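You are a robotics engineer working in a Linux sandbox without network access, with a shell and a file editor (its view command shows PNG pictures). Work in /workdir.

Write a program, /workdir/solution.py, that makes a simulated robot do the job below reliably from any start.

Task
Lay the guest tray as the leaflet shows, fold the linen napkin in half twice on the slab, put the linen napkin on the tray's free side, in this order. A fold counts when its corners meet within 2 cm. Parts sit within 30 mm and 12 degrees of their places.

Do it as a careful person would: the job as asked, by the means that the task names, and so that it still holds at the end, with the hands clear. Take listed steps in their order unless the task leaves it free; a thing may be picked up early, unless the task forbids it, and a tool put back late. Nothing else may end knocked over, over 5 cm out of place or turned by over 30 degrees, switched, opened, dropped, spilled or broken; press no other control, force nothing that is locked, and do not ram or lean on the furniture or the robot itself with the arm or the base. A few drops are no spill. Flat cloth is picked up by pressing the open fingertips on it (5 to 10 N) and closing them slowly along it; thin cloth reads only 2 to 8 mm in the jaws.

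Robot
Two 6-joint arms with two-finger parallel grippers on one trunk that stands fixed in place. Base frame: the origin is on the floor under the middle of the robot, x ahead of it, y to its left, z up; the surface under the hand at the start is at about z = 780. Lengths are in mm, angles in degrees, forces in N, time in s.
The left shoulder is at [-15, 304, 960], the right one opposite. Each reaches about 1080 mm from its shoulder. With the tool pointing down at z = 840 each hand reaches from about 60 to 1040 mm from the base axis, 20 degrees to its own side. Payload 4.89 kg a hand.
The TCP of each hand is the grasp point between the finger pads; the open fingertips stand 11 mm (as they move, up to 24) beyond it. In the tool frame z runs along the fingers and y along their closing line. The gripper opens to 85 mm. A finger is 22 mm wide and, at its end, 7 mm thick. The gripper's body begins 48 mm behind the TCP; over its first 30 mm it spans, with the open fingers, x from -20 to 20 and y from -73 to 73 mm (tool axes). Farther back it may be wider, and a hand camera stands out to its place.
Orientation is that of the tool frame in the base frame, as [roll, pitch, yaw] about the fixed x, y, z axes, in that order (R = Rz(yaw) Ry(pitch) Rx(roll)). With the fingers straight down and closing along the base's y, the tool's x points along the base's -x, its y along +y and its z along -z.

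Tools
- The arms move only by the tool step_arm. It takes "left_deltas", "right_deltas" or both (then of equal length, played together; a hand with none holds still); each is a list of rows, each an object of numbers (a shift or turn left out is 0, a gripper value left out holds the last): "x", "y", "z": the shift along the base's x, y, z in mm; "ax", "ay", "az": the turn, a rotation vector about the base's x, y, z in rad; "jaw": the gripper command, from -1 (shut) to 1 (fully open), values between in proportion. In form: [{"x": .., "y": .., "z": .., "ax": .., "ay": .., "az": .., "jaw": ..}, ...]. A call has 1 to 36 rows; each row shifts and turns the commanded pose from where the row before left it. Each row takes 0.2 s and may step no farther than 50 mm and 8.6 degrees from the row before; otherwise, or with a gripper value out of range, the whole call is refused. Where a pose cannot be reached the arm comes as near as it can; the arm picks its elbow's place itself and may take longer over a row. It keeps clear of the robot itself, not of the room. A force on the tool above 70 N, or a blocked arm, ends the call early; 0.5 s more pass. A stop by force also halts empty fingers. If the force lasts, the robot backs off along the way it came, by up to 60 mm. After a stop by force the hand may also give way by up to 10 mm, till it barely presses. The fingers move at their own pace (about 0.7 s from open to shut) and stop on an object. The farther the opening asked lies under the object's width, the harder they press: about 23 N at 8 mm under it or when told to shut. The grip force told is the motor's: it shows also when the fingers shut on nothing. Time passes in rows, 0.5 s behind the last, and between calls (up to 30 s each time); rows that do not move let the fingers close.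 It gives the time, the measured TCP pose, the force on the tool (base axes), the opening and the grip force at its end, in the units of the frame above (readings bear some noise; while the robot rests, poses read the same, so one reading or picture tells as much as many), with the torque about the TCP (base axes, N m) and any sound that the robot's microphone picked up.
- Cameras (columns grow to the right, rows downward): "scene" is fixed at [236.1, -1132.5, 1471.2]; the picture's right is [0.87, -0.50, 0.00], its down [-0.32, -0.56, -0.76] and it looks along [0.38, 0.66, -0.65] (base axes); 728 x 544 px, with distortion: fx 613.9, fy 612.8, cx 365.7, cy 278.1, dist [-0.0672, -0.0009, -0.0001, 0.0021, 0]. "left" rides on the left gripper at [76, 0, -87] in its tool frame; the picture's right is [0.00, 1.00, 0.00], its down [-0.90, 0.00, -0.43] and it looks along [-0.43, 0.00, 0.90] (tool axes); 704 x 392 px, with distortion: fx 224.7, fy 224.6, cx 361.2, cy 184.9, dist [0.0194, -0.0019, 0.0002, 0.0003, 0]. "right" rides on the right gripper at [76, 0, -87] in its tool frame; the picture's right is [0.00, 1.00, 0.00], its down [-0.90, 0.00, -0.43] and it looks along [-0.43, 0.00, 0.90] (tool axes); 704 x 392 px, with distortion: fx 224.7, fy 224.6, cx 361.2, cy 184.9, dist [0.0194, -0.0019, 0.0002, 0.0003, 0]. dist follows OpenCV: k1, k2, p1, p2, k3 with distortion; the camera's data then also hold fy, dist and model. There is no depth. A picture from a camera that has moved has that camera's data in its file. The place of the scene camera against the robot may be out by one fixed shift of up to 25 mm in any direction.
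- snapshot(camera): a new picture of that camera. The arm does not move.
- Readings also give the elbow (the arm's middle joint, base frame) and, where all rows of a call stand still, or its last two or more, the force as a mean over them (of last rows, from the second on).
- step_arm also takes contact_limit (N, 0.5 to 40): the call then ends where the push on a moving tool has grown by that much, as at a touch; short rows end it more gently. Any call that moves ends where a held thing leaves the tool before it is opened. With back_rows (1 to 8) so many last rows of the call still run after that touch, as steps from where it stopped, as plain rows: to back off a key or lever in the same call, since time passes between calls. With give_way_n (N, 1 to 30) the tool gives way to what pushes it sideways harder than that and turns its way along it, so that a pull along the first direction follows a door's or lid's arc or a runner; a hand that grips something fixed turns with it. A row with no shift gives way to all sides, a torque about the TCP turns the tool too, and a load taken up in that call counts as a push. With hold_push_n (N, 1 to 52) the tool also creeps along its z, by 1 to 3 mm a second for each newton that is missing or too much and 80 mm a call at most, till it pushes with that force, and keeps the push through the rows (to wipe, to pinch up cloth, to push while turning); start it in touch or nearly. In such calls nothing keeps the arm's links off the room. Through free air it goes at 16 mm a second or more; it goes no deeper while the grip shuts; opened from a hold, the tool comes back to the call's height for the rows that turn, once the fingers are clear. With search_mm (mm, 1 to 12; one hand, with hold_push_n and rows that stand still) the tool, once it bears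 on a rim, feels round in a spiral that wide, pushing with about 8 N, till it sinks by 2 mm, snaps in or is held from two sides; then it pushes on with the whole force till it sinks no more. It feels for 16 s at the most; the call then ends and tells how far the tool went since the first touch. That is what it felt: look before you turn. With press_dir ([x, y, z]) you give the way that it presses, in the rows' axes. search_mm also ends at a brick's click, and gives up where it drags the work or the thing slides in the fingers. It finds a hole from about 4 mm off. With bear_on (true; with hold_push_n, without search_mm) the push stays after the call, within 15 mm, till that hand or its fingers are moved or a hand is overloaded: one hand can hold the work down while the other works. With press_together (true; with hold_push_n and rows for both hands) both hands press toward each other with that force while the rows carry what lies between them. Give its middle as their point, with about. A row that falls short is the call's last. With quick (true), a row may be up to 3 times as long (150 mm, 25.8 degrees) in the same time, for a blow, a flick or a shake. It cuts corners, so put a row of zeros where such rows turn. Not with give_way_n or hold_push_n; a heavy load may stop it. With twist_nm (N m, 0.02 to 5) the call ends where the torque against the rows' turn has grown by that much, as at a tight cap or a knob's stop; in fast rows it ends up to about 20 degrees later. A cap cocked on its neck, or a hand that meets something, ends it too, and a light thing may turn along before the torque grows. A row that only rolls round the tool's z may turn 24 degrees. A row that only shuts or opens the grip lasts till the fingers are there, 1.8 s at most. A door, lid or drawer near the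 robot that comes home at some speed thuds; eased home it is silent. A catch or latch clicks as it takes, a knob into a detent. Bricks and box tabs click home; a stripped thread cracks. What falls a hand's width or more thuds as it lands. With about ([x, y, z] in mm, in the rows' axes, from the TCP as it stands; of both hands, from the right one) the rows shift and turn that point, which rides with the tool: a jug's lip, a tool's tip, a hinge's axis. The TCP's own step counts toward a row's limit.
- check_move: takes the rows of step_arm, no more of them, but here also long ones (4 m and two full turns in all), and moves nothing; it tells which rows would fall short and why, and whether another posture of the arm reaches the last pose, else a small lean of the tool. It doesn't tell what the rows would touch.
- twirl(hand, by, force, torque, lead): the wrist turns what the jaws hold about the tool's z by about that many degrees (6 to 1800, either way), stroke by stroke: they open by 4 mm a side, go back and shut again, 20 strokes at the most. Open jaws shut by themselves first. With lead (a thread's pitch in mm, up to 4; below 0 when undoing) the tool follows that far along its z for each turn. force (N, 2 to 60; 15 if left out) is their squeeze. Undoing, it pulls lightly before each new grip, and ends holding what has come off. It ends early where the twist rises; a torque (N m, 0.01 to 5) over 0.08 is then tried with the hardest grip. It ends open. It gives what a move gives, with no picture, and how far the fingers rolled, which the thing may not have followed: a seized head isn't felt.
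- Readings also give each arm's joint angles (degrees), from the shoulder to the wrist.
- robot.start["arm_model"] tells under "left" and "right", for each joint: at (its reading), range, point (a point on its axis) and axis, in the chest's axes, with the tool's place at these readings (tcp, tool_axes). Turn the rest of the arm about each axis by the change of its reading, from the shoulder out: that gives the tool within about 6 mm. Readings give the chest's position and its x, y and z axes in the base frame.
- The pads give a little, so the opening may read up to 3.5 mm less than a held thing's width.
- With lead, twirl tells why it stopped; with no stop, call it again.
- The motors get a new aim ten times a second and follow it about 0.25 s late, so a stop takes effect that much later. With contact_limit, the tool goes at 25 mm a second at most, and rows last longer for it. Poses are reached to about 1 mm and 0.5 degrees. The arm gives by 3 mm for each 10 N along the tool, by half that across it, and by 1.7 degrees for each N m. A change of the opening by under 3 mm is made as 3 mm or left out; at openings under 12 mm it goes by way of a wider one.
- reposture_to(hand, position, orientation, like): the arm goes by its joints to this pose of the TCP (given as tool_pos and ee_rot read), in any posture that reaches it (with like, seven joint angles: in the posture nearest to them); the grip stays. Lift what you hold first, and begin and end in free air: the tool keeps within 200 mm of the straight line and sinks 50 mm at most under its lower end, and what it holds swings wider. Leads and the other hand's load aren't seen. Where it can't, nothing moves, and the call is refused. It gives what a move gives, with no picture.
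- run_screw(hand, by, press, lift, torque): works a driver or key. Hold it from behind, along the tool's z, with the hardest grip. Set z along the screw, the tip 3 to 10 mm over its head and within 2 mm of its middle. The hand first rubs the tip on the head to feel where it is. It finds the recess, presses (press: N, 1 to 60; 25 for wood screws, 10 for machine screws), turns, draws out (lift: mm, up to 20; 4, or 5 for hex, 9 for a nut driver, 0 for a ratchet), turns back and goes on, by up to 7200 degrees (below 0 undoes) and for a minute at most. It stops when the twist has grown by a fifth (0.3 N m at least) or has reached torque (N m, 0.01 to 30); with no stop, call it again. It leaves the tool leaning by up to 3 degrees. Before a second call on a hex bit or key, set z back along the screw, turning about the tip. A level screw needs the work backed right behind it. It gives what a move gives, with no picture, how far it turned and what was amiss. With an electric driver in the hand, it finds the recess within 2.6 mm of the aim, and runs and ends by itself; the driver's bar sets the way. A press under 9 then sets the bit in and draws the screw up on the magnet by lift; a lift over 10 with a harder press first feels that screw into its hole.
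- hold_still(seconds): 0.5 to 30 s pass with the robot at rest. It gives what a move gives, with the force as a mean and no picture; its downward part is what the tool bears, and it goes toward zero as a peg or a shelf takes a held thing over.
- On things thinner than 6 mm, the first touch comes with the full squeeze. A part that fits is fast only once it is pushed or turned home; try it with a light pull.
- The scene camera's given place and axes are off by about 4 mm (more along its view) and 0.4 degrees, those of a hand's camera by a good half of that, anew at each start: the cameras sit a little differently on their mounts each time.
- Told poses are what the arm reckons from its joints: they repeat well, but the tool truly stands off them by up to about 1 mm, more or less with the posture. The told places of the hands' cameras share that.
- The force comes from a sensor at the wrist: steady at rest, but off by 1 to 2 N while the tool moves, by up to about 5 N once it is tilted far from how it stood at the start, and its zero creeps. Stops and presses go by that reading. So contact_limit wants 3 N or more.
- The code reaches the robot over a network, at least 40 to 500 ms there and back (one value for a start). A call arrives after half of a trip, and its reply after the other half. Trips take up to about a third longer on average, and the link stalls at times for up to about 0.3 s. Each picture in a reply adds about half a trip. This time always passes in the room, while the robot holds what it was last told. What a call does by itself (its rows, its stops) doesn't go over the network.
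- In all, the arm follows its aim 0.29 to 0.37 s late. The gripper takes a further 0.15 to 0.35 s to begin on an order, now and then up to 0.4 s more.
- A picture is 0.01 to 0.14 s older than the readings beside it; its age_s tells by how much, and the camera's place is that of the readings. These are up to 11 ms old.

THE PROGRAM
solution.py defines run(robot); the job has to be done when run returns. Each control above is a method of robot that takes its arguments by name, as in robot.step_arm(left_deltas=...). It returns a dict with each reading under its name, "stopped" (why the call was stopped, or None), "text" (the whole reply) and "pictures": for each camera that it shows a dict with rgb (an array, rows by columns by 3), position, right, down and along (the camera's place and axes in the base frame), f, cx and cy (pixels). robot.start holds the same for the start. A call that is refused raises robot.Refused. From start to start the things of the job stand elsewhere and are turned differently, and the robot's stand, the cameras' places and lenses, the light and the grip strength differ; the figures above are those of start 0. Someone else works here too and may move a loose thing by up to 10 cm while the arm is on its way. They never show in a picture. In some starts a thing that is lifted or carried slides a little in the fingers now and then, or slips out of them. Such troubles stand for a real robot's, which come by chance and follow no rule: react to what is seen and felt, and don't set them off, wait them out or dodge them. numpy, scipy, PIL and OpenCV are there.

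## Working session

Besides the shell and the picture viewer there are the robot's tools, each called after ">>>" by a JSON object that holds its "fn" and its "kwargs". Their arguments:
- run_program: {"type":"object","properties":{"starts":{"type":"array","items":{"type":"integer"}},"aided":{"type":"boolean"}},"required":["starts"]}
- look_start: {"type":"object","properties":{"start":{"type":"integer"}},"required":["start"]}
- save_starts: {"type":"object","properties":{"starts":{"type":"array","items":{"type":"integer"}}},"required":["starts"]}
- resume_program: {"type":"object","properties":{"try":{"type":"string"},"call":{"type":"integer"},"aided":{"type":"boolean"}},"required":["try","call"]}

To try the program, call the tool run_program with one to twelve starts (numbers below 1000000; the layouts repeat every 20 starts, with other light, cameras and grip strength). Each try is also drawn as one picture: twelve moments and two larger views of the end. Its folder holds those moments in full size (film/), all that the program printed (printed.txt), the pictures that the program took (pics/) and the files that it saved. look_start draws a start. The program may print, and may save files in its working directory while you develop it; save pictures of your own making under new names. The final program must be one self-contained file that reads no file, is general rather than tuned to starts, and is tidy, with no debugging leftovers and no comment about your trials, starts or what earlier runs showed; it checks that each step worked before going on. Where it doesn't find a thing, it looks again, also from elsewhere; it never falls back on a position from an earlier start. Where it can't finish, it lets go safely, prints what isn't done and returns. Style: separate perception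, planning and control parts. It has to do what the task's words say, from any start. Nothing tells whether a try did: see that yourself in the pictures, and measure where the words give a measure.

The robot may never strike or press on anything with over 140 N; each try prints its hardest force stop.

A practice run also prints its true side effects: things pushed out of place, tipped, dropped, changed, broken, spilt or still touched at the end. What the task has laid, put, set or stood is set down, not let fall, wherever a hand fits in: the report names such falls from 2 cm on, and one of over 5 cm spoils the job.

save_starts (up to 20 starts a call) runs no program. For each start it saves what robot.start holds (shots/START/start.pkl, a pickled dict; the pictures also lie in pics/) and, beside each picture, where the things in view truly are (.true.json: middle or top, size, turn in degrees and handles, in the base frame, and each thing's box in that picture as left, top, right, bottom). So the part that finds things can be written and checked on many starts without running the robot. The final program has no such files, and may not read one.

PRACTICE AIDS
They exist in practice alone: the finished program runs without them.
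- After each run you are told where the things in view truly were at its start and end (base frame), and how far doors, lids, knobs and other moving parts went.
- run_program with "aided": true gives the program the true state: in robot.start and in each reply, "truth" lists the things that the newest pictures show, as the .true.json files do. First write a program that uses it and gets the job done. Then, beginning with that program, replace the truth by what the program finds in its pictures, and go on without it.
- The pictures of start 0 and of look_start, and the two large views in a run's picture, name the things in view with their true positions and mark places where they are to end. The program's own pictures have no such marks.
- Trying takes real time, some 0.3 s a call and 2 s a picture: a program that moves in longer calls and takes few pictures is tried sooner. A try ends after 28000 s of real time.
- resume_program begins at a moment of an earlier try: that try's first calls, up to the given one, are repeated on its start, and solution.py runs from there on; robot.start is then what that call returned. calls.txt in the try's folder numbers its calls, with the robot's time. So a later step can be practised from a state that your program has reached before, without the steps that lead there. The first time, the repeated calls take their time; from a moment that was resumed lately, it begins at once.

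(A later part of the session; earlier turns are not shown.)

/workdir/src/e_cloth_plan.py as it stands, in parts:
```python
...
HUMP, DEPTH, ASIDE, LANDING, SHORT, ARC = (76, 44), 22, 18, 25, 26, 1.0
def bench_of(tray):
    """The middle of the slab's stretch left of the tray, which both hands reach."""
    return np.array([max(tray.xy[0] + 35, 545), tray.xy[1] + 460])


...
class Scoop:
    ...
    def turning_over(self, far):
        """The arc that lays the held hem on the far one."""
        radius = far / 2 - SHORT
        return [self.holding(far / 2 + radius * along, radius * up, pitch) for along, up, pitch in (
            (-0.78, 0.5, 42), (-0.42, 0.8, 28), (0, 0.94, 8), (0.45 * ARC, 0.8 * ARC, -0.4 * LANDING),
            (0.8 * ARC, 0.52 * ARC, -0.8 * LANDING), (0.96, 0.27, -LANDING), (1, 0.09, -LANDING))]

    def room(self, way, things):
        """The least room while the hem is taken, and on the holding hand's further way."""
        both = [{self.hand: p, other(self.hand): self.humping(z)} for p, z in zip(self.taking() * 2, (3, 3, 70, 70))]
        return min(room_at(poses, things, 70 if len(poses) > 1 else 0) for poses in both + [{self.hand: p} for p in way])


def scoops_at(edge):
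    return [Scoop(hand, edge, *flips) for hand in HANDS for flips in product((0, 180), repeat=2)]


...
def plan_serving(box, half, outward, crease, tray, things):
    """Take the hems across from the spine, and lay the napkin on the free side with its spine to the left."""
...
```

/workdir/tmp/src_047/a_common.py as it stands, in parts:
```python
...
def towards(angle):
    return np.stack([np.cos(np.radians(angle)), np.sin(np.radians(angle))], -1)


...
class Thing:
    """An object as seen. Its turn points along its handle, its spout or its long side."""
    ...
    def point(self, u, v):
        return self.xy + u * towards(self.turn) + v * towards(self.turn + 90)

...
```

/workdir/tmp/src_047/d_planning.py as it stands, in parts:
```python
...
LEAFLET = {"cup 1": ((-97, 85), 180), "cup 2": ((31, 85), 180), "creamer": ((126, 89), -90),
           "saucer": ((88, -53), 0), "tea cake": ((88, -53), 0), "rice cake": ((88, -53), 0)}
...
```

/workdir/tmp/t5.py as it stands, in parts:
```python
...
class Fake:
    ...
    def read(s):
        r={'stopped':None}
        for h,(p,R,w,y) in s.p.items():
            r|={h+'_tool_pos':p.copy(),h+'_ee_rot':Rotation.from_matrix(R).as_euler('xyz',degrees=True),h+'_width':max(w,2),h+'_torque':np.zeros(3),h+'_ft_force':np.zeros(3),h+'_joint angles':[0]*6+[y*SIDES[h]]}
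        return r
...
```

```bash
cd /workdir && cat src/f_control.py src/h_napkin.py
```

```text
# ---------------------------------------------------------------- control

def jaw(opening):
    return float(np.clip(opening / 42.5 - 1, -1, 1))


def row(shift=(0, 0, 0), turn=(0, 0, 0)):
    return dict(zip(("x", "y", "z", "ax", "ay", "az"), map(float, (*shift, *turn))))


class Arms:
    """Both arms, with their latest readings."""

    def __init__(self, robot):
        self.robot, self.readings = robot, robot.start
        self.camera_offsets = {hand: np.zeros(3) for hand in HANDS}

    def pose(self, hand):
        axes = Rotation.from_euler("xyz", self.readings[f"{hand}_ee_rot"], degrees=True).as_matrix()
        lean = np.degrees(np.arccos(np.clip(-axes[2, 2], -1, 1))) * towards(bearing(axes[:, 2]))
        yaw = -bearing(tool_axes(pose((0, 0), 0, 0, lean)).T @ axes[:, 0])
        joints = self.readings[f"{hand}_joint angles"]
        wound = SIDES[hand] * (joints[6] - joints[0])
        return np.r_[self.readings[f"{hand}_tool_pos"], wound + wrap(yaw - wound), lean]

    def poses(self):
        return {hand: self.pose(hand) for hand in HANDS}

    def opening(self, hand):
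        return self.readings[f"{hand}_width"]

    def look(self, hand):
        picture = self.robot.snapshot(camera=hand)["pictures"][hand]
        return View(picture, self.pose(hand), self.opening(hand), self.camera_offsets[hand])

    def send(self, rows, **options):
        """Play the hands' rows; False if something stopped them."""
        for first in range(0, len(next(iter(rows.values()))), 36):
            self.readings = self.robot.step_arm(**{f"{hand}_deltas": rows[hand][first:first + 36] for hand in rows},
                                                **options)
            if self.readings["stopped"]:
                return False
        return True

    def move(self, paths, step=40, opening=None, **options):
        """Take the hands through their poses together; False if they did not get to the last."""
        cut = in_steps([[self.pose(hand), *path] for hand, path in paths.items()], step, 8)
        rows = {hand: [row(b[:3] - a[:3], Rotation.from_matrix(tool_axes(b) @ tool_axes(a).T).as_rotvec())
                       for a, b in zip(poses, poses[1:])] for hand, poses in zip(paths, cut)}
        for hand in paths if opening is not None else ():
            rows[hand][0]["jaw"] = jaw(opening)
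        return self.send(rows, **options) and all(
            length(self.pose(hand)[:3] - path[-1][:3]) < 8 for hand, path in paths.items())

    def grip(self, hands, opening):
        self.send({hand: [{"jaw": jaw(opening)}] for hand in hands})

    def withdraw(self, hands, distance=0.0):
        """Draw the fingers back along themselves, then up to the travelling level."""
        backs = {hand: drawn_back(self.pose(hand), distance) for hand in hands}
        self.move({hand: [p, at_level(p, max(p[2], TRAVEL_LEVEL))] for hand, p in backs.items()}, step=25)

    def travel(self, goals, things, opening=85):
        """Bring empty hands to their poses, and a hand that has none to rest."""
        resting = {hand: resting_pose(hand) for hand in HANDS if hand not in goals}
        paths, room = transit(self.poses(), goals | resting, things, opening)
        if room < 4 and resting and goals:
            self.move(transit(self.poses(), resting, things, opening)[0])
            paths, room = transit(self.poses(), goals, things, opening)
        return self.move(paths, opening=opening)

    def retire(self, hand, things):
        """Bring an empty hand to rest while the other stays."""
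        self.move(transit(self.poses(), {hand: resting_pose(hand)}, things, 85)[0], opening=85)

    def pinch(self, shifts, opening, force):
        """Press the open fingertips on cloth, shift them and close them along it; True if all hold some."""
        openings = [*np.linspace(opening, 15, 1 + int(opening / 7))[1:], 0]
        self.send({hand: [row()] * 5 for hand in shifts}, hold_push_n=force)
        self.send({hand: [row(at_height(shift / 3, 0.0))] * 3 + [{"jaw": jaw(w)} for w in openings]
                   for hand, shift in shifts.items()}, hold_push_n=force)
        self.send({hand: [dict(row(0.33 * force * UP), jaw=jaw(0))] + [row()] * 2 for hand in shifts})
        return self.holding(shifts)

    def gather(self, hand, first, last, force=8):
        """Press the open fingertips on cloth and close them part of the way, which raises a hump."""
        self.send({hand: [row()] * 5}, hold_push_n=force)
        self.send({hand: [{"jaw": jaw(w)} for w in np.linspace(first, last, 6)[1:]] + [row()] * 3}, hold_push_n=force)

    def holding(self, hands):
        return all(0.6 < self.opening(hand) < 22 for hand in hands)

    def smooth(self, shifts, first, last, force=8):
        """Press the fingertips on cloth and open them along it, while the hands shift."""
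        openings = np.linspace(first + 14, last, int((last - first) / 6))
        self.send({hand: [row()] * 5 for hand in shifts}, hold_push_n=force)
        self.send({hand: [dict(row(at_height(shift / len(openings), 0.0)), jaw=jaw(w)) for w in openings] + [row()] * 3
                   for hand, shift in shifts.items()}, hold_push_n=force)


# ---------------------------------------------------------------- the job: the napkin

class Napkin:
    """Spreads, folds and serves the napkin, and looks at it after every move."""

    def __init__(self, arms, table):
        self.arms, self.table = arms, table
        self.bench = bench_of(table.tray)
        self.seen, self.last, self.crease, self.hems = None, None, None, None

    @property
    def things(self):
        return self.table.things("napkin")

    def look(self, xy, distance=400, **manner):
        for _ in range(3):
            foot = TRAY_FLOOR if self.table.on_tray(xy) else SLAB
            view = self.table.look_at(xy, distance, **({"ahead": 0.17} | manner))
            seen = napkin_silhouette(view, xy, 300, foot, self.table.is_slab if foot == SLAB else self.table.on_tray)
            if seen and seen.whole:
                break
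            if not seen:
                self.table.overviews.clear()
                self.table.search("napkin", xy)
            xy, distance = seen.centre if seen else self.table.known["napkin"].xy, 470
        if not seen:
            raise Failure("the napkin is not to be seen")
        self.seen, self.table.known["napkin"] = seen, Thing("napkin", seen.centre)
        return seen

    def measure(self):
        """The napkin's rectangle from two opposite sides, which cancels the camera's offset."""
        (first, half), (second, other_half) = (self.look(self.seen.centre, 380, hand="left", yaw=yaw).rectangle()
                                               for yaw in (90, -90))
        turn = first.turn + wrap(second.turn - first.turn, 90) / 2
        return replace(first, xy=(first.xy + second.xy) / 2, turn=turn), (half + other_half) / 2

    def perform(self, drape, stretch=False):
        """Carry out a drape and look at the outcome; False if the cloth was not held throughout."""
        arms, hands = self.arms, list(drape.grips)

        def follow(way, **options):
            return arms.move({hand: [poses[hand] for poses in way] for hand in hands}, **options)

        arms.travel(drape.hover(SLAB + 70), self.things, drape.opening)
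        follow([drape.hover(SLAB + 5)], step=20)
        held = arms.pinch(drape.slackening(), drape.opening, drape.force)
        more = -drape.slack
        if held:
            held = follow(drape.lifting(more)[:1], step=20) and arms.holding(hands)
            if held:
                held = follow(drape.lifting(more)[1:], step=30) and arms.holding(hands)
            else:
                follow([drape.poses(drape.middle, SLAB + 8, 0)], step=20)
        if held and stretch:
            follow(drape.lifting(345 - drape.span)[-1:], step=1.6, contact_limit=3.5)
            tips = [drawn_back(arms.pose(hand), -finger_reach(0))[:2] for hand in hands]
            more = length(tips[0] - tips[1]) - drape.span - 8
            follow(drape.lifting(more)[-1:])
        aloft = any(arms.holding([hand]) and arms.pose(hand)[2] > SLAB + 60 for hand in hands)
        if aloft:
            follow(drape.laying(more), step=22)
            held = held and arms.holding(hands)
        self.release(drape, aloft and held)
        self.last = drape if aloft else self.last
        self.look(drape.end - drape.hang / 2 * towards(drape.heading) if aloft else self.seen.centre)
        return held

    def release(self, drape, laid):
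        """Let go; a held tip is set down moving inward and stroked out, so that it is not tucked under."""
        arms, hands = self.arms, list(drape.grips)
        if laid and drape.rest > 10:
            paths, shifts = {}, {}
            for hand in hands:
                p = arms.pose(hand)
                tip, closing = drawn_back(p, -finger_reach(0))[:2], towards(p[3] + 90)
                outward = towards(bearing(tip - drape.end + drape.hang / 2 * towards(drape.heading)))
                out = closing * np.clip(1.5 * (closing @ outward), -1, 1)
                lean = towards(p[3]) * (towards(p[3]) @ p[4:])
                paths[hand] = [tip_pose(tip - INWARD * back * out, SLAB + z, p[3], lean) for back, z in ((0, 18), (1, 5))]
                shifts[hand] = (25 + INWARD) * out
            arms.move(paths, step=6)
            arms.smooth(shifts, 0, 50)
        elif laid and drape.unpinch:
            arms.smooth({hand: np.zeros(2) for hand in hands}, 0, 85)
        else:
            arms.grip(hands, 30)
        arms.withdraw(hands, 35)

    def stroke(self, corner, inward, inset, opening):
        drape = plan_stroke(corner, inward, inset, self.things)
        if drape:
            (hand, above), = drape.poses(drape.middle, SLAB + 70, 0, opening=opening + 1).items()
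            self.arms.travel({hand: above}, self.things, opening)
            self.arms.move({hand: [at_level(above, above[2] - 62)]}, step=20)
            self.arms.smooth({hand: 10 * towards(inward + 180)}, opening, 70, 6)
            self.arms.withdraw([hand], 30)

    def blunt_corners(self, limit):
        corners = corners_of(*self.seen.rectangle())
        return corners[self.seen.gaps(corners) > limit]

    def iron(self):
        """Stroke curled corners out; True if all of them then show."""
        for inset, opening, limit in ((52, 0, 7), (40, 26, 9), (35, 0, 9)):
            corners, middle = self.blunt_corners(limit), self.seen.centre
            for corner in corners:
                self.stroke(corner, bearing(middle - corner), inset, opening)
            if len(corners):
                self.look(middle)
        return self.is_flat() and not len(self.blunt_corners(12))

    def is_flat(self):
        if self.seen.area < 0.84 * NAPKIN ** 2:
            return False
        box, half = self.seen.rectangle()
        return half[1] > NAPKIN / 2 - 12 and self.seen.gaps(corners_of(box, half)).max() < 24

    def tips_toward(self, direction):
        return sorted(self.seen.tips(), key=lambda tip: tip.angle / 3 - tip.xy @ towards(direction))

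    def spread(self):
        """Hang the napkin by tips until it lies open: what trails behind a drape is a true corner."""
        spreads = 0
        for _ in range(7):
            on_bench = self.last and length(self.seen.centre - self.bench) < 200
            flat = on_bench and self.is_flat()
            if flat and self.iron():
                return
            tips = self.tips_toward(self.last.heading + 180 if on_bench else 90)
            drape = plan_spread(self.seen, tips[0], self.bench, self.things, flat and FLIP) if on_bench and spreads < 4 else None
            spreads = spreads + 1 if drape else 0
            self.perform(drape or plan_hang(tips, self.bench, self.things), stretch=bool(drape))
        if not self.is_flat():
            raise Failure("the napkin does not lie open")

    def fold_once(self):
        drape = plan_first_fold(*self.measure(), self.last.heading + 180, self.bench, self.things)
        return drape and self.perform(drape)

    def carry_by_hem(self, scoop, way):
        """Take a hem by its faces, carry it along the way and let go; False if it was not held throughout."""
        arms, hand, helper = self.arms, scoop.hand, other(scoop.hand)
        ready, under = scoop.taking()
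        arms.travel({hand: ready, helper: scoop.humping(70)}, self.things, HUMP[0])
        arms.grip([hand], scoop.opening)
        arms.move({helper: [scoop.humping(8)]}, step=20)
        arms.gather(helper, *HUMP)
        arms.move({hand: [under]}, step=12)
        arms.grip([hand], 0)
        arms.withdraw([helper], 40)
        arms.retire(helper, self.things)
        held = arms.holding([hand]) and arms.move({hand: way}, step=16) and arms.holding([hand])
        arms.grip([hand], 24)
        arms.withdraw([hand], 40)
        return held

    def fold_again(self):
        self.crease = self.last.heading
        plan = plan_second_fold(*self.measure(), self.crease, self.things)
        if not plan:
            return False
        held = self.carry_by_hem(*plan)
        self.hems = plan[0].edge.turn
        self.look(plan[0].edge.point(200, 0))
        return held

    def serve(self):
        plan = plan_serving(*self.seen.rectangle(), self.hems, self.crease, self.table.tray, self.things)
        if not plan:
            return False
        held = self.carry_by_hem(*plan)
        self.look(self.table.tray.point(*FREE_SIDE))
        return held


def run(robot):
    arms = Arms(robot)
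    table = Table(arms)
    try:
        table.survey()
        for name in LEAFLET:
            lay_part(arms, table, name)
        napkin = Napkin(arms, table)
        napkin.look(table.known["napkin"].xy, 360)
        napkin.spread()
        if not (napkin.fold_once() and napkin.fold_again() and napkin.serve()):
            raise Failure("the napkin is not on the tray")
    except (Failure, robot.Refused) as trouble:
        print(f"Not finished: {trouble}")
    arms.travel({}, table.things())
```

```bash
cd /workdir && cat src/c_cloth_view.py src/g_tray.py; cat tmp/t13.py; cat dev/sub.py
```

```text
def top_view(view, middle, half, z, cell=2.0):
    """The view's channels on a level square (rows along x, columns along y), and its points."""
    ticks = np.arange(-half, half + 1, cell)
    xy = middle + grid(ticks, ticks).reshape(len(ticks), len(ticks), 2)
    return view.colours(at_height(xy, z)), xy


@dataclass
class Tip:
    """A pointed place on the napkin's border, with its angle and the direction that halves it."""
    xy: np.ndarray
    angle: float
    inward: float
    index: int


@dataclass
class Silhouette:
    """The napkin from above: its anticlockwise border, its area and its centre."""
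    border: np.ndarray
    area: float
    centre: np.ndarray
    whole: bool

    def tips(self, bluntest=140, arm=24):
        before, after = (bearing((np.roll(self.border, shift, 0) - self.border).T) for shift in (arm, -arm))
        angles = (before - after) % 360
        sharpest = np.min([np.roll(angles, shift) for shift in range(-arm, arm + 1)], 0)
        return [Tip(self.border[i], angles[i], after[i] + angles[i] / 2, i)
                for i in np.flatnonzero((angles == sharpest) & (angles < bluntest))]

    def bulge(self, first, second):
        """How far the border between two tips strays from their chord, the straighter way round."""
        strays = abs((self.border - first.xy) @ towards(bearing(second.xy - first.xy) + 90))
        low, high = sorted((first.index, second.index))
        return min(strays[low:high + 1].max(), np.r_[strays[high:], strays[:low + 1]].max())

    def rectangle(self):
        """The rectangle along the middles of its sides, as a thing with its two half lengths."""
        _, _, turn = cv2.minAreaRect(self.border.astype(np.float32))
        box = Thing("napkin", self.centre, turn)
        for _ in range(3):
            local = box.local(self.border)
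            half = abs(local).max(0)
            ends, slopes = np.zeros((2, 2, 2))
            for axis, (k, sign) in product((0, 1), enumerate((-1, 1))):
                side = local[(sign * local[:, axis] > 0) & (abs(local[:, 1 - axis]) < 0.7 * half[1 - axis])]
                slopes[axis, k], ends[axis, k] = np.polyfit(side[:, 1 - axis], side[:, axis], 1)
            lean = np.average(slopes.mean(1) * [-1, 1], weights=half[::-1] ** 2)
            box = replace(box, xy=box.point(*ends.mean(1)), turn=box.turn + np.degrees(np.arctan(lean)))
        half = np.diff(ends)[:, 0] / 2
        return (box, half) if half[0] > half[1] else (replace(box, turn=box.turn + 90), half[::-1])

    def gaps(self, points):
        """How far each point lies outside of the border."""
        border = self.border.astype(np.float32)
        return np.array([-cv2.pointPolygonTest(border, tuple(map(float, xy)), True) for xy in points])


def grown(mask, size):
    return cv2.dilate(mask.astype(np.uint8), np.ones((size, size))) > 0


def napkin_silhouette(view, middle, half, foot=SLAB, allowed=None):
    """The largest pale green patch round the middle that lies on the red slab or on the tray."""
    colours, xy = top_view(view, middle, half, foot + 2, 1.5)
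    seen = colours[..., SEEN] > 0.99
    allowed = seen if allowed is None else seen & allowed(xy)
    red, blue = cv2.GaussianBlur(colours[..., RED], (0, 0), 1.2), colours[..., BLUE]
    green = allowed & (red < 0.04) & (colours[..., BRIGHT] > 4.3) & (red + blue < -0.2) & (blue < -0.08)
    _, labels, stats, _ = cv2.connectedComponentsWithStats(cv2.erode(green.astype(np.uint8), np.ones((5, 5))))
    cores = [labels == i for i in np.argsort(-stats[:, cv2.CC_STAT_AREA]) if i and stats[i, cv2.CC_STAT_AREA] > 600]
    cores = [core for core in cores
             if foot > SLAB or (red[grown(core, 41) & ~grown(core, 21)] > 0.2).mean() > 0.5]
    if not cores:
        return None
    core = cores[0]
    level = np.median(colours[core, BRIGHT])
    ground = np.median(colours[allowed & grown(core, 61) & ~core, BRIGHT])
    lit = ramp(colours[..., BRIGHT], min(ground, level - 0.8), level)
    cloth = allowed & (red < np.median(red[core]) - 0.02 + 0.25 * lit) & (lit > (0.0 if foot == SLAB else 0.55)) & (blue < -0.06)
    cloth = cv2.morphologyEx(cloth.astype(np.uint8), cv2.MORPH_OPEN, cv2.getStructuringElement(cv2.MORPH_CROSS, (3, 3)))
    cloth = cv2.morphologyEx(cloth, cv2.MORPH_CLOSE, np.ones((5, 5)))
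    _, labels = cv2.connectedComponents(cloth)
    patch = (labels == np.bincount(labels[core]).argmax()).astype(np.uint8)
    contour = max(cv2.findContours(patch, cv2.RETR_EXTERNAL, cv2.CHAIN_APPROX_NONE)[0], key=len)[:, 0]
    border = xy[contour[:, 1], contour[:, 0]]
    if cv2.contourArea(border.astype(np.float32), oriented=True) < 0:
        border = border[::-1]
    moments = cv2.moments(border.astype(np.float32))
    visible = cv2.erode(seen.astype(np.uint8), np.ones((7, 7)), borderValue=0)
    return Silhouette(border, moments["m00"], np.array([moments["m10"], moments["m01"]]) / moments["m00"],
                      bool(visible[contour[:, 1], contour[:, 0]].all()))


# ---------------------------------------------------------------- the job: laying the tray

CONVINCING = {"tray": 0.5, "leaflet": 0.4, "cup": 0.55, "creamer": 0.42, "saucer": 0.55, "tea cake": 0.4, "rice cake": 0.4}
SYMMETRY = {"cup": 360, "creamer": 360, "saucer": 1, "tea cake": 180, "rice cake": 180}
# Where the camera looks for things, from the middle of the tray.
SEARCH_SPOTS = ([(40, 280), (230, -180), (-40, -360)], [(0, 0), (260, 220), (-110, 400), (380, -330)])


class Table:
    """What stands where on the slab, kept up to date by looking."""

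    def __init__(self, arms):
        self.arms, self.known, self.overviews = arms, {}, {}

    @property
    def tray(self):
        return self.known["tray"]

    def things(self, but=None):
        return [thing for name, thing in self.known.items() if name != but]

    def look_at(self, xy, distance, hand=None, **manner):
        hand = hand or ("left" if xy[1] > -30 else "right")
        self.arms.travel({hand: viewpoint(hand, np.asarray(xy, float), distance, **manner)}, self.things())
        return self.arms.look(hand)

    def find_tray(self):
        spots = [self.tray.xy] if "tray" in self.known else []
        for spot in spots + [np.array(p) for p in ((500, -310), (500, 0), (500, -620), (750, -310), (500, 310))]:
            for rough in find([self.look_at(spot, 540, ahead=0.22)], "tray", spot, (160, 220))[:1]:
                self.known["tray"] = rough
                if rough.score > 0.25 and self.confirm_tray():
                    return
        raise Failure("the tray is not to be seen")

    def confirm_tray(self):
        tray = refine([self.look_at(self.tray.xy, 420, ahead=0.2)], self.tray)
        if tray.score > 0.35 and length(tray.xy - self.tray.xy) < 25:
            self.known["tray"], self.known["surroundings"] = tray, replace(tray, kind="surroundings")
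        return self.tray is tray

    def find_leaflet(self):
        for aside in (20, 180, -140):
            self.arms.travel({"right": pose(self.tray.xy + (90, aside), SLAB + 340, 0, (45, 0))}, self.things())
            found = find([self.arms.look("right")], "leaflet", self.tray.xy + (320, aside + 30), (110, 160))
            if found and found[0].score > CONVINCING["leaflet"]:
                self.known["leaflet"] = found[0]
                return

    def on_tray(self, xy, margin=0.0):
        return (abs(self.tray.local(xy)) < np.array([216, 152]) + margin).all(-1)

    def is_slab(self, xy):
        """Whether points lie on the stretch of slab round the tray, where the job's things can be."""
        bounds = [thing for thing in self.things() if thing.kind in ("leaflet", "surroundings")]
        return (clearance(at_height(xy, SLAB + 10), bounds) > 8) & (xy[..., 0] > self.tray.xy[0] - 260)

    def foot_at(self, xy, name):
        """The height of what a part at this point stands on."""
        feet = [thing.foot + BEARS[thing.kind] for thing in self.things(name)
                if "cake" in name and thing.kind in BEARS and length(thing.xy - xy) < 35]
        return max(feet + [TRAY_FLOOR if self.on_tray(xy) else SLAB])

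    def is_taken(self, thing, name):
        """Whether another known thing stands where this one was seen."""
        others = [t for t in self.things(name) if t.kind in POSTS and not ("cake" in name and t.kind in BEARS)]
        return clearance(at_height(thing.xy, SLAB + 10), others) < 5

    def candidates(self, view, name, middle, extent, foot):
        kind = name.rstrip(" 12")
        feet = (SLAB, TRAY_FLOOR) if kind == "saucer" else (foot,)
        found = [thing for foot in feet for thing in find([view], kind, middle, extent, foot, self.is_slab)]
        found = [refine([view], replace(thing, foot=self.foot_at(thing.xy, name))) for thing in found
                 if kind != "saucer" or self.on_tray(thing.xy) == (thing.foot > SLAB)]
        return sorted((thing for thing in found if not self.is_taken(thing, name)), key=lambda thing: -thing.score)

    def examine(self, name, guess):
        """Look closely for a part where it is thought to be; True if it is there or near."""
        for _ in range(2):
            view = self.look_at(guess.xy, 230 + guess.foot - SLAB)
            found = self.candidates(view, name, guess.xy, 125, guess.foot)
            if not found or found[0].score < 0.7 * CONVINCING[guess.kind]:
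                return False
            off, guess = length(found[0].xy - guess.xy), found[0]
            if off < 35:
                break
        if guess.score < CONVINCING[guess.kind]:
            return False
        if guess.kind == "cup":
            guess.turn = handle_turn(view, guess)[0]
        self.known[name] = guess
        return True

    def overview(self, spot):
        key = tuple(np.round(spot))
        if key not in self.overviews:
            self.overviews[key] = self.look_at(spot, 430, ahead=0.2)
        return self.overviews[key]

    def search(self, name, *spots):
        """Look over the slab from more and more places until the thing is found."""
        self.known.pop(name, None)
        for group in [spots] + [self.tray.xy + offsets for offsets in SEARCH_SPOTS]:
            if name == "napkin":
                found = [napkin_silhouette(self.overview(spot), spot, 300, allowed=self.is_slab) for spot in group]
                if any(found):
                    self.known[name] = Thing(name, max(filter(None, found), key=lambda seen: seen.area).centre)
                    return
                continue
            found = [thing for spot in group for thing in self.candidates(self.overview(spot), name, spot, (200, 260), SLAB)]
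            for thing in sorted(found, key=lambda thing: -thing.score)[:3]:
                if thing.score > 0.7 * CONVINCING[thing.kind] and self.examine(name, thing):
                    return
        raise Failure(f"the {name} is not to be seen")

    def locate(self, name, *spots):
        self.overviews.clear()
        if not any(self.examine(name, replace(self.known[name], xy=spot, foot=self.foot_at(spot, name))) for spot in spots):
            self.search(name, *spots)

    def calibrate(self, hand, thing):
        """See a thing from two opposite sides: half the difference is the camera's offset on its mount."""
        first, second = (refine([self.look_at(thing.xy, 240, hand, yaw=yaw * SIDES[hand])], thing) for yaw in (90, -90))
        if min(first.score, second.score) > 0.5:
            self.arms.camera_offsets[hand] += at_height(second.xy - first.xy, 0.0) / 2 @ tool_axes(self.arms.pose(hand))
        return replace(thing, xy=(first.xy + second.xy) / 2)

    def survey(self):
        self.find_tray()
        self.find_leaflet()
        self.search("napkin")
        self.search("saucer")
        for hand in HANDS:
            self.known["saucer"] = self.calibrate(hand, self.known["saucer"])
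        for name in ("cup 1", "cup 2", "creamer", "tea cake", "rice cake"):
            self.search(name)
        cups = sorted((self.known["cup 1"], self.known["cup 2"]), key=lambda cup: self.tray.local(cup.xy)[0])
        self.known["cup 1"], self.known["cup 2"] = cups


def goal_of(table, name):
    """Where the leaflet wants a part; the cakes go on the middle of what bears them."""
    place, turn = LEAFLET[name]
    xy = table.known[STANDS_ON[name]].xy if name in STANDS_ON else table.tray.point(*place)
    return Thing(table.known[name].kind, xy, table.tray.turn + turn, table.foot_at(xy, name))


def is_laid(table, name, distance, angle):
    thing, goal = table.known[name], goal_of(table, name)
    return length(thing.xy - goal.xy) < distance and abs(wrap(thing.turn - goal.turn, SYMMETRY[thing.kind])) < angle


def carry_part(arms, table, name):
    """One try at taking a part to its place. Returns the points near which it should now be."""
    thing, goal, things = table.known[name], goal_of(table, name), table.things(name)
    grip = GRIPS[thing.kind]
    hand, (grasp, *way, release) = plan_carry(thing, goal, things)
    arms.travel({hand: raised(drawn_back(grasp, grip.slide), 58)}, table.things(), grip.wide)
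    seen = refine([arms.look(hand)], thing)
    if seen.score < 0.25 or length(seen.xy - thing.xy) > 10:
        return [thing.xy]
    grasp, way[0] = (shifted(p, at_height(seen.xy - thing.xy, 0.0)) for p in (grasp, way[0]))

    def is_held():
        return grip.thickness[0] < arms.opening(hand) < grip.thickness[1]

    def let_go(opening):
        arms.grip([hand], opening)
        arms.withdraw([hand], grip.slide)

    if arms.move({hand: [drawn_back(grasp, grip.slide), grasp]}, step=5, contact_limit=6):
        arms.grip([hand], 0)
    if not is_held() or abs(arms.opening(hand) - grip.wide) < 4:
        let_go(grip.wide)
        return [thing.xy]
    arms.move({hand: way}, step=32)
    if not is_held():
        lost = arms.pose(hand)[:2] + thing.xy - grasp[:2]
        let_go(grip.wide)
        return [lost, thing.xy]
    if arms.move({hand: [way[-1], raised(release, 12)]}, step=5, contact_limit=5):
        arms.move({hand: [raised(release, -8)]}, step=2, contact_limit=4)
    let_go(grip.loose)
    return [goal.xy]


def lay_part(arms, table, name):
    for attempt in range(7):
        if is_laid(table, name, *((12, 6) if attempt < 3 else (22, 10))):
            return
        if not table.confirm_tray():
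            table.find_tray()
        table.locate(name, *carry_part(arms, table, name))
    if not is_laid(table, name, 28, 12):
        raise Failure(f"the {name} is not in its place")


exec(open('dev/pt.py').read()); exec(''.join(open(f'src/{n}').read() for n in ('d_planning.py','e_cloth_plan.py')))
half=np.array([137,68.])
for txy in ((400,-210),(500,-210),(603,-210),(603,-409),(400,-410)):
    tray=Thing('tray',np.array(txy,float),-90); things=[tray,replace(tray,kind='surroundings'),Thing('leaflet',tray.point(-100,278),-90)]+[Thing(n.rstrip(' 12'),tray.point(*uv),-90+t,783) for n,(uv,t) in LEAFLET.items()]
    B=bench_of(tray); out=[]
    for turn in (65,90,115):
      for dx in (-20,25):
        box=Thing('n',B+(dx,0),turn); r=[]
        for splay in (13,18,24):
            drapes=[]
            for tail in (box.turn, box.turn + 180):
                middle = box.xy + 8 * towards(tail)
                grips = [(*(middle + end * (half[1] - 14) * towards(tail + 90)), tail + 90) for end in (1, -1)]
                drapes += two_handed(*grips, [tail], B, 95, 110, opening=82, splay=splay, pitch=15, force=9)
            d=best_drape(drapes,things); r.append((round(d.merit(things)[0]),d.heading) if d else None)
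        print(txy,turn,dx,r)
def sub(f,a,b,n=1):
    f='/workdir/'+f; s=open(f).read(); assert a in s,(f,a); open(f,'w').write(s.replace(a,b,n))
def between(f,a,z,b):
    f='/workdir/'+f; s=open(f).read(); i=s.index(a); j=s.index(z,i) if z else len(s); open(f,'w').write(s[:i]+b+s[j:])
B,C,D,E,F,G,H=['src/'+x+'.py' for x in ('b_perception','c_cloth_view','d_planning','e_cloth_plan','f_control','g_tray','h_napkin')]
```

```bash
cd /workdir; ls runs | tail -20; cat dev/seq.py dev/big.py
```

```text
046_start64
046_start65
046_start66
046_start67
046_start68
046_start69
046_start70
046_start71
047_start60
047_start61
047_start62
047_start63
047_start64
047_start65
047_start66
047_start67
047_start68
047_start69
047_start70
047_start71
# python dev/seq.py batch starts... -> rows of napkin pictures with planned grips
import sys,re; sys.path.insert(0,'/workdir/dev')
from pt import *
batch=sys.argv[1]; rows=[]; H=210; sc=float(sys.argv[2])
for s in sys.argv[3:]:
    d=f'/workdir/runs/{batch}_start{s}'; ev=pickle.load(open(d+'/events.pkl','rb')); ims=[]
    dr=[e for e in ev if e[1]=='DRAPE']
    fs=sorted(glob.glob(d+'/p[0-9]*.pkl'))
    for n,tag,D in [(e[2],e[3],e[4]) for e in dr]+[(len(fs),'end',None)]:
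        v,T=load(fs[n-1]); nap=[t for t in T if t['name']=='linen napkin']
        c=np.array(nap[0]['centre'][:2]) if nap else np.array([550,100])
        sil=napkin_silhouette(v,c,260)
        im=draw(v,c,H,sc,None,T,f'{s} {tag}')
        px=lambda p:(int((c[1]+H-p[1])/sc),int((c[0]+H-p[0])/sc))
        for h,g in (D['grips'].items() if D else ()):
            g=np.array(g); u=towards(g[2]+90)*D['opening']/2
            cv2.line(im,px(g[:2]-u),px(g[:2]+u),(255,0,0),2)
        ims.append(im)
    rows.append(ims)
n=max(map(len,rows))
sheet([im for r in rows for im in r+[r[0]*0]*(n-len(r))],n)
# python dev/big.py cols half scale run:picno ... 
import sys; sys.path.insert(0,'/workdir/dev')
from pt import *
ims=[]
for a in sys.argv[4:]:
    d,n=a.split(':'); f=glob.glob(f'/workdir/runs/{d.replace("s","_start")}/p{int(n):03d}_*.pkl')[0]
    v,T=load(f); nap=[t for t in T if t['name']=='linen napkin']; c=np.array(nap[0]['centre'][:2])
    ims.append(draw(v,c,int(sys.argv[2]),float(sys.argv[3]),None,T,a))
sheet(ims,int(sys.argv[1]))
```

```bash
cd /workdir && cat > tmp/t14.py <<'EOF'
exec(open('dev/pt.py').read()); exec(''.join(open(f'src/{n}').read() for n in ('d_planning.py','e_cloth_plan.py')))
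import sys
for txy in ((400,-210),(500,-210),(603,-210),(603,-409),(400,-410),(445,-347)):
    tray=Thing('tray',np.array(txy,float),-90); things=[tray,replace(tray,kind='surroundings'),Thing('leaflet',tray.point(-100,278),-90)]+[Thing(n.rstrip(' 12'),tray.point(*uv),-90+t,783) for n,(uv,t) in LEAFLET.items()]
    B=bench_of(tray)
    for turn in (80,90,100):
      out=[]
      for d in ((-20,0),(25,0),(0,-40),(25,-40),(60,-40)):
        box=Thing('n',B+d,turn); half=np.array([137,68.])
        inward = box.turn + 180 * (towards(box.turn)[1] > 0)
        aside = -ASIDE * np.sign(towards(inward + 90) @ towards(180))
        edge = Thing("napkin", Thing("napkin", box.xy, inward).point(-half[0], aside), inward)
        r=[(round(s.room(s.turning_over(274),things)),s.hand[0],s.flip,s.helper_flip) for s in scoops_at(edge)]
        b=max(r)
        sq=Thing('n',box.xy+68*towards(inward),turn)
        p=plan_serving(sq,np.array([68,66.]),inward,180,tray,things)
        out.append((b, (round(p[0].room(p[1],things)),p[0].hand[0],p[0].flip,p[0].helper_flip) if p else None))
      print(txy,turn,out)
EOF
python tmp/t14.py
```

```text
(400, -210) 80 [((1, 'l', 0, 180), (12, 'r', 180, 180)), ((1, 'l', 0, 180), (12, 'r', 180, 180)), ((12, 'l', 0, 180), (7, 'r', 180, 180)), ((12, 'l', 0, 180), (12, 'r', 180, 180)), ((12, 'l', 0, 180), (12, 'r', 180, 180))]
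(400, -210) 90 [((-3, 'l', 0, 180), (12, 'r', 180, 180)), ((-3, 'l', 0, 180), (12, 'r', 180, 180)), ((12, 'l', 0, 180), (10, 'r', 180, 180)), ((12, 'l', 0, 180), (12, 'r', 180, 180)), ((12, 'l', 0, 180), (12, 'r', 180, 180))]
(400, -210) 100 [((-5, 'l', 0, 180), (12, 'r', 180, 180)), ((-5, 'l', 0, 180), (12, 'r', 180, 180)), ((12, 'l', 0, 180), (12, 'r', 180, 180)), ((12, 'l', 0, 180), (12, 'r', 180, 180)), ((12, 'l', 0, 180), (8, 'r', 180, 180))]
(500, -210) 80 [((1, 'l', 0, 180), (12, 'r', 180, 180)), ((1, 'l', 0, 180), (12, 'r', 180, 180)), ((12, 'l', 0, 180), (7, 'r', 180, 180)), ((12, 'l', 0, 180), (7, 'r', 180, 180)), ((12, 'l', 0, 180), (7, 'r', 180, 180))]
(500, -210) 90 [((-3, 'l', 0, 180), (12, 'r', 180, 180)), ((-3, 'l', 0, 180), (12, 'r', 180, 180)), ((12, 'l', 0, 180), (5, 'r', 180, 180)), ((12, 'l', 0, 180), (10, 'r', 180, 180)), ((12, 'l', 0, 180), (10, 'r', 180, 180))]
(500, -210) 100 [((-5, 'l', 0, 180), (12, 'r', 180, 180)), ((-5, 'l', 0, 180), (12, 'r', 180, 180)), ((12, 'l', 0, 180), (9, 'r', 180, 180)), ((12, 'l', 0, 180), (12, 'r', 180, 180)), ((12, 'l', 0, 180), (12, 'r', 180, 180))]
(603, -210) 80 [((1, 'l', 0, 180), (12, 'r', 180, 180)), ((1, 'l', 0, 180), (12, 'r', 180, 180)), ((12, 'l', 0, 180), (7, 'r', 180, 180)), ((12, 'l', 0, 180), (7, 'r', 180, 180)), ((14, 'l', 0, 180), (3, 'r', 180, 180))]
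(603, -210) 90 [((-3, 'l', 0, 180), (12, 'r', 180, 180)), ((-3, 'l', 0, 180), (12, 'r', 180, 180)), ((12, 'l', 0, 180), (9, 'r', 180, 180)), ((12, 'l', 0, 180), (9, 'r', 180, 180)), ((19, 'l', 0, 180), (7, 'r', 180, 180))]
(603, -210) 100 [((-5, 'l', 0, 180), (12, 'r', 180, 180)), ((-5, 'l', 0, 180), (12, 'r', 180, 180)), ((12, 'l', 0, 180), (10, 'r', 180, 180)), ((12, 'l', 0, 180), (12, 'r', 180, 180)), ((15, 'l', 0, 180), (12, 'r', 180, 180))]
(603, -409) 80 [((1, 'l', 0, 180), (12, 'r', 180, 180)), ((1, 'l', 0, 180), (12, 'r', 180, 180)), ((12, 'l', 0, 180), (7, 'r', 180, 180)), ((12, 'l', 0, 180), (7, 'r', 180, 180)), ((12, 'l', 0, 180), (3, 'r', 180, 180))]
(603, -409) 90 [((-3, 'l', 0, 180), (12, 'r', 180, 180)), ((-3, 'l', 0, 180), (12, 'r', 180, 180)), ((12, 'l', 0, 180), (9, 'r', 180, 180)), ((12, 'l', 0, 180), (9, 'r', 180, 180)), ((-6, 'l', 0, 180), (7, 'r', 180, 180))]
(603, -409) 100 [((-5, 'l', 0, 180), (12, 'r', 180, 180)), ((-5, 'l', 0, 180), (12, 'r', 180, 180)), ((12, 'l', 0, 180), (10, 'r', 180, 180)), ((-6, 'l', 0, 180), (12, 'r', 180, 180)), ((-31, 'l', 180, 180), (12, 'r', 180, 180))]
(400, -410) 80 [((1, 'l', 0, 180), (12, 'r', 180, 180)), ((1, 'l', 0, 180), (12, 'r', 180, 180)), ((12, 'l', 0, 180), (7, 'r', 180, 180)), ((12, 'l', 0, 180), (12, 'r', 180, 180)), ((12, 'l', 0, 180), (12, 'r', 180, 180))]
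(400, -410) 90 [((-3, 'l', 0, 180), (12, 'r', 180, 180)), ((-3, 'l', 0, 180), (12, 'r', 180, 180)), ((12, 'l', 0, 180), (10, 'r', 180, 180)), ((12, 'l', 0, 180), (12, 'r', 180, 180)), ((12, 'l', 0, 180), (12, 'r', 180, 180))]
(400, -410) 100 [((-5, 'l', 0, 180), (12, 'r', 180, 180)), ((-5, 'l', 0, 180), (12, 'r', 180, 180)), ((12, 'l', 0, 180), (12, 'r', 180, 180)), ((12, 'l', 0, 180), (12, 'r', 180, 180)), ((12, 'l', 0, 180), (8, 'r', 180, 180))]
(445, -347) 80 [((1, 'l', 0, 180), (12, 'r', 180, 180)), ((1, 'l', 0, 180), (12, 'r', 180, 180)), ((12, 'l', 0, 180), (5, 'r', 180, 180)), ((12, 'l', 0, 180), (7, 'r', 180, 180)), ((12, 'l', 0, 180), (11, 'r', 180, 180))]
(445, -347) 90 [((-3, 'l', 0, 180), (12, 'r', 180, 180)), ((-3, 'l', 0, 180), (12, 'r', 180, 180)), ((12, 'l', 0, 180), (10, 'r', 180, 180)), ((12, 'l', 0, 180), (10, 'r', 180, 180)), ((12, 'l', 0, 180), (10, 'r', 180, 180))]
(445, -347) 100 [((-5, 'l', 0, 180), (12, 'r', 180, 180)), ((-5, 'l', 0, 180), (12, 'r', 180, 180)), ((12, 'l', 0, 180), (12, 'r', 180, 180)), ((12, 'l', 0, 180), (12, 'r', 180, 180)), ((12, 'l', 0, 180), (12, 'r', 180, 180))]
```

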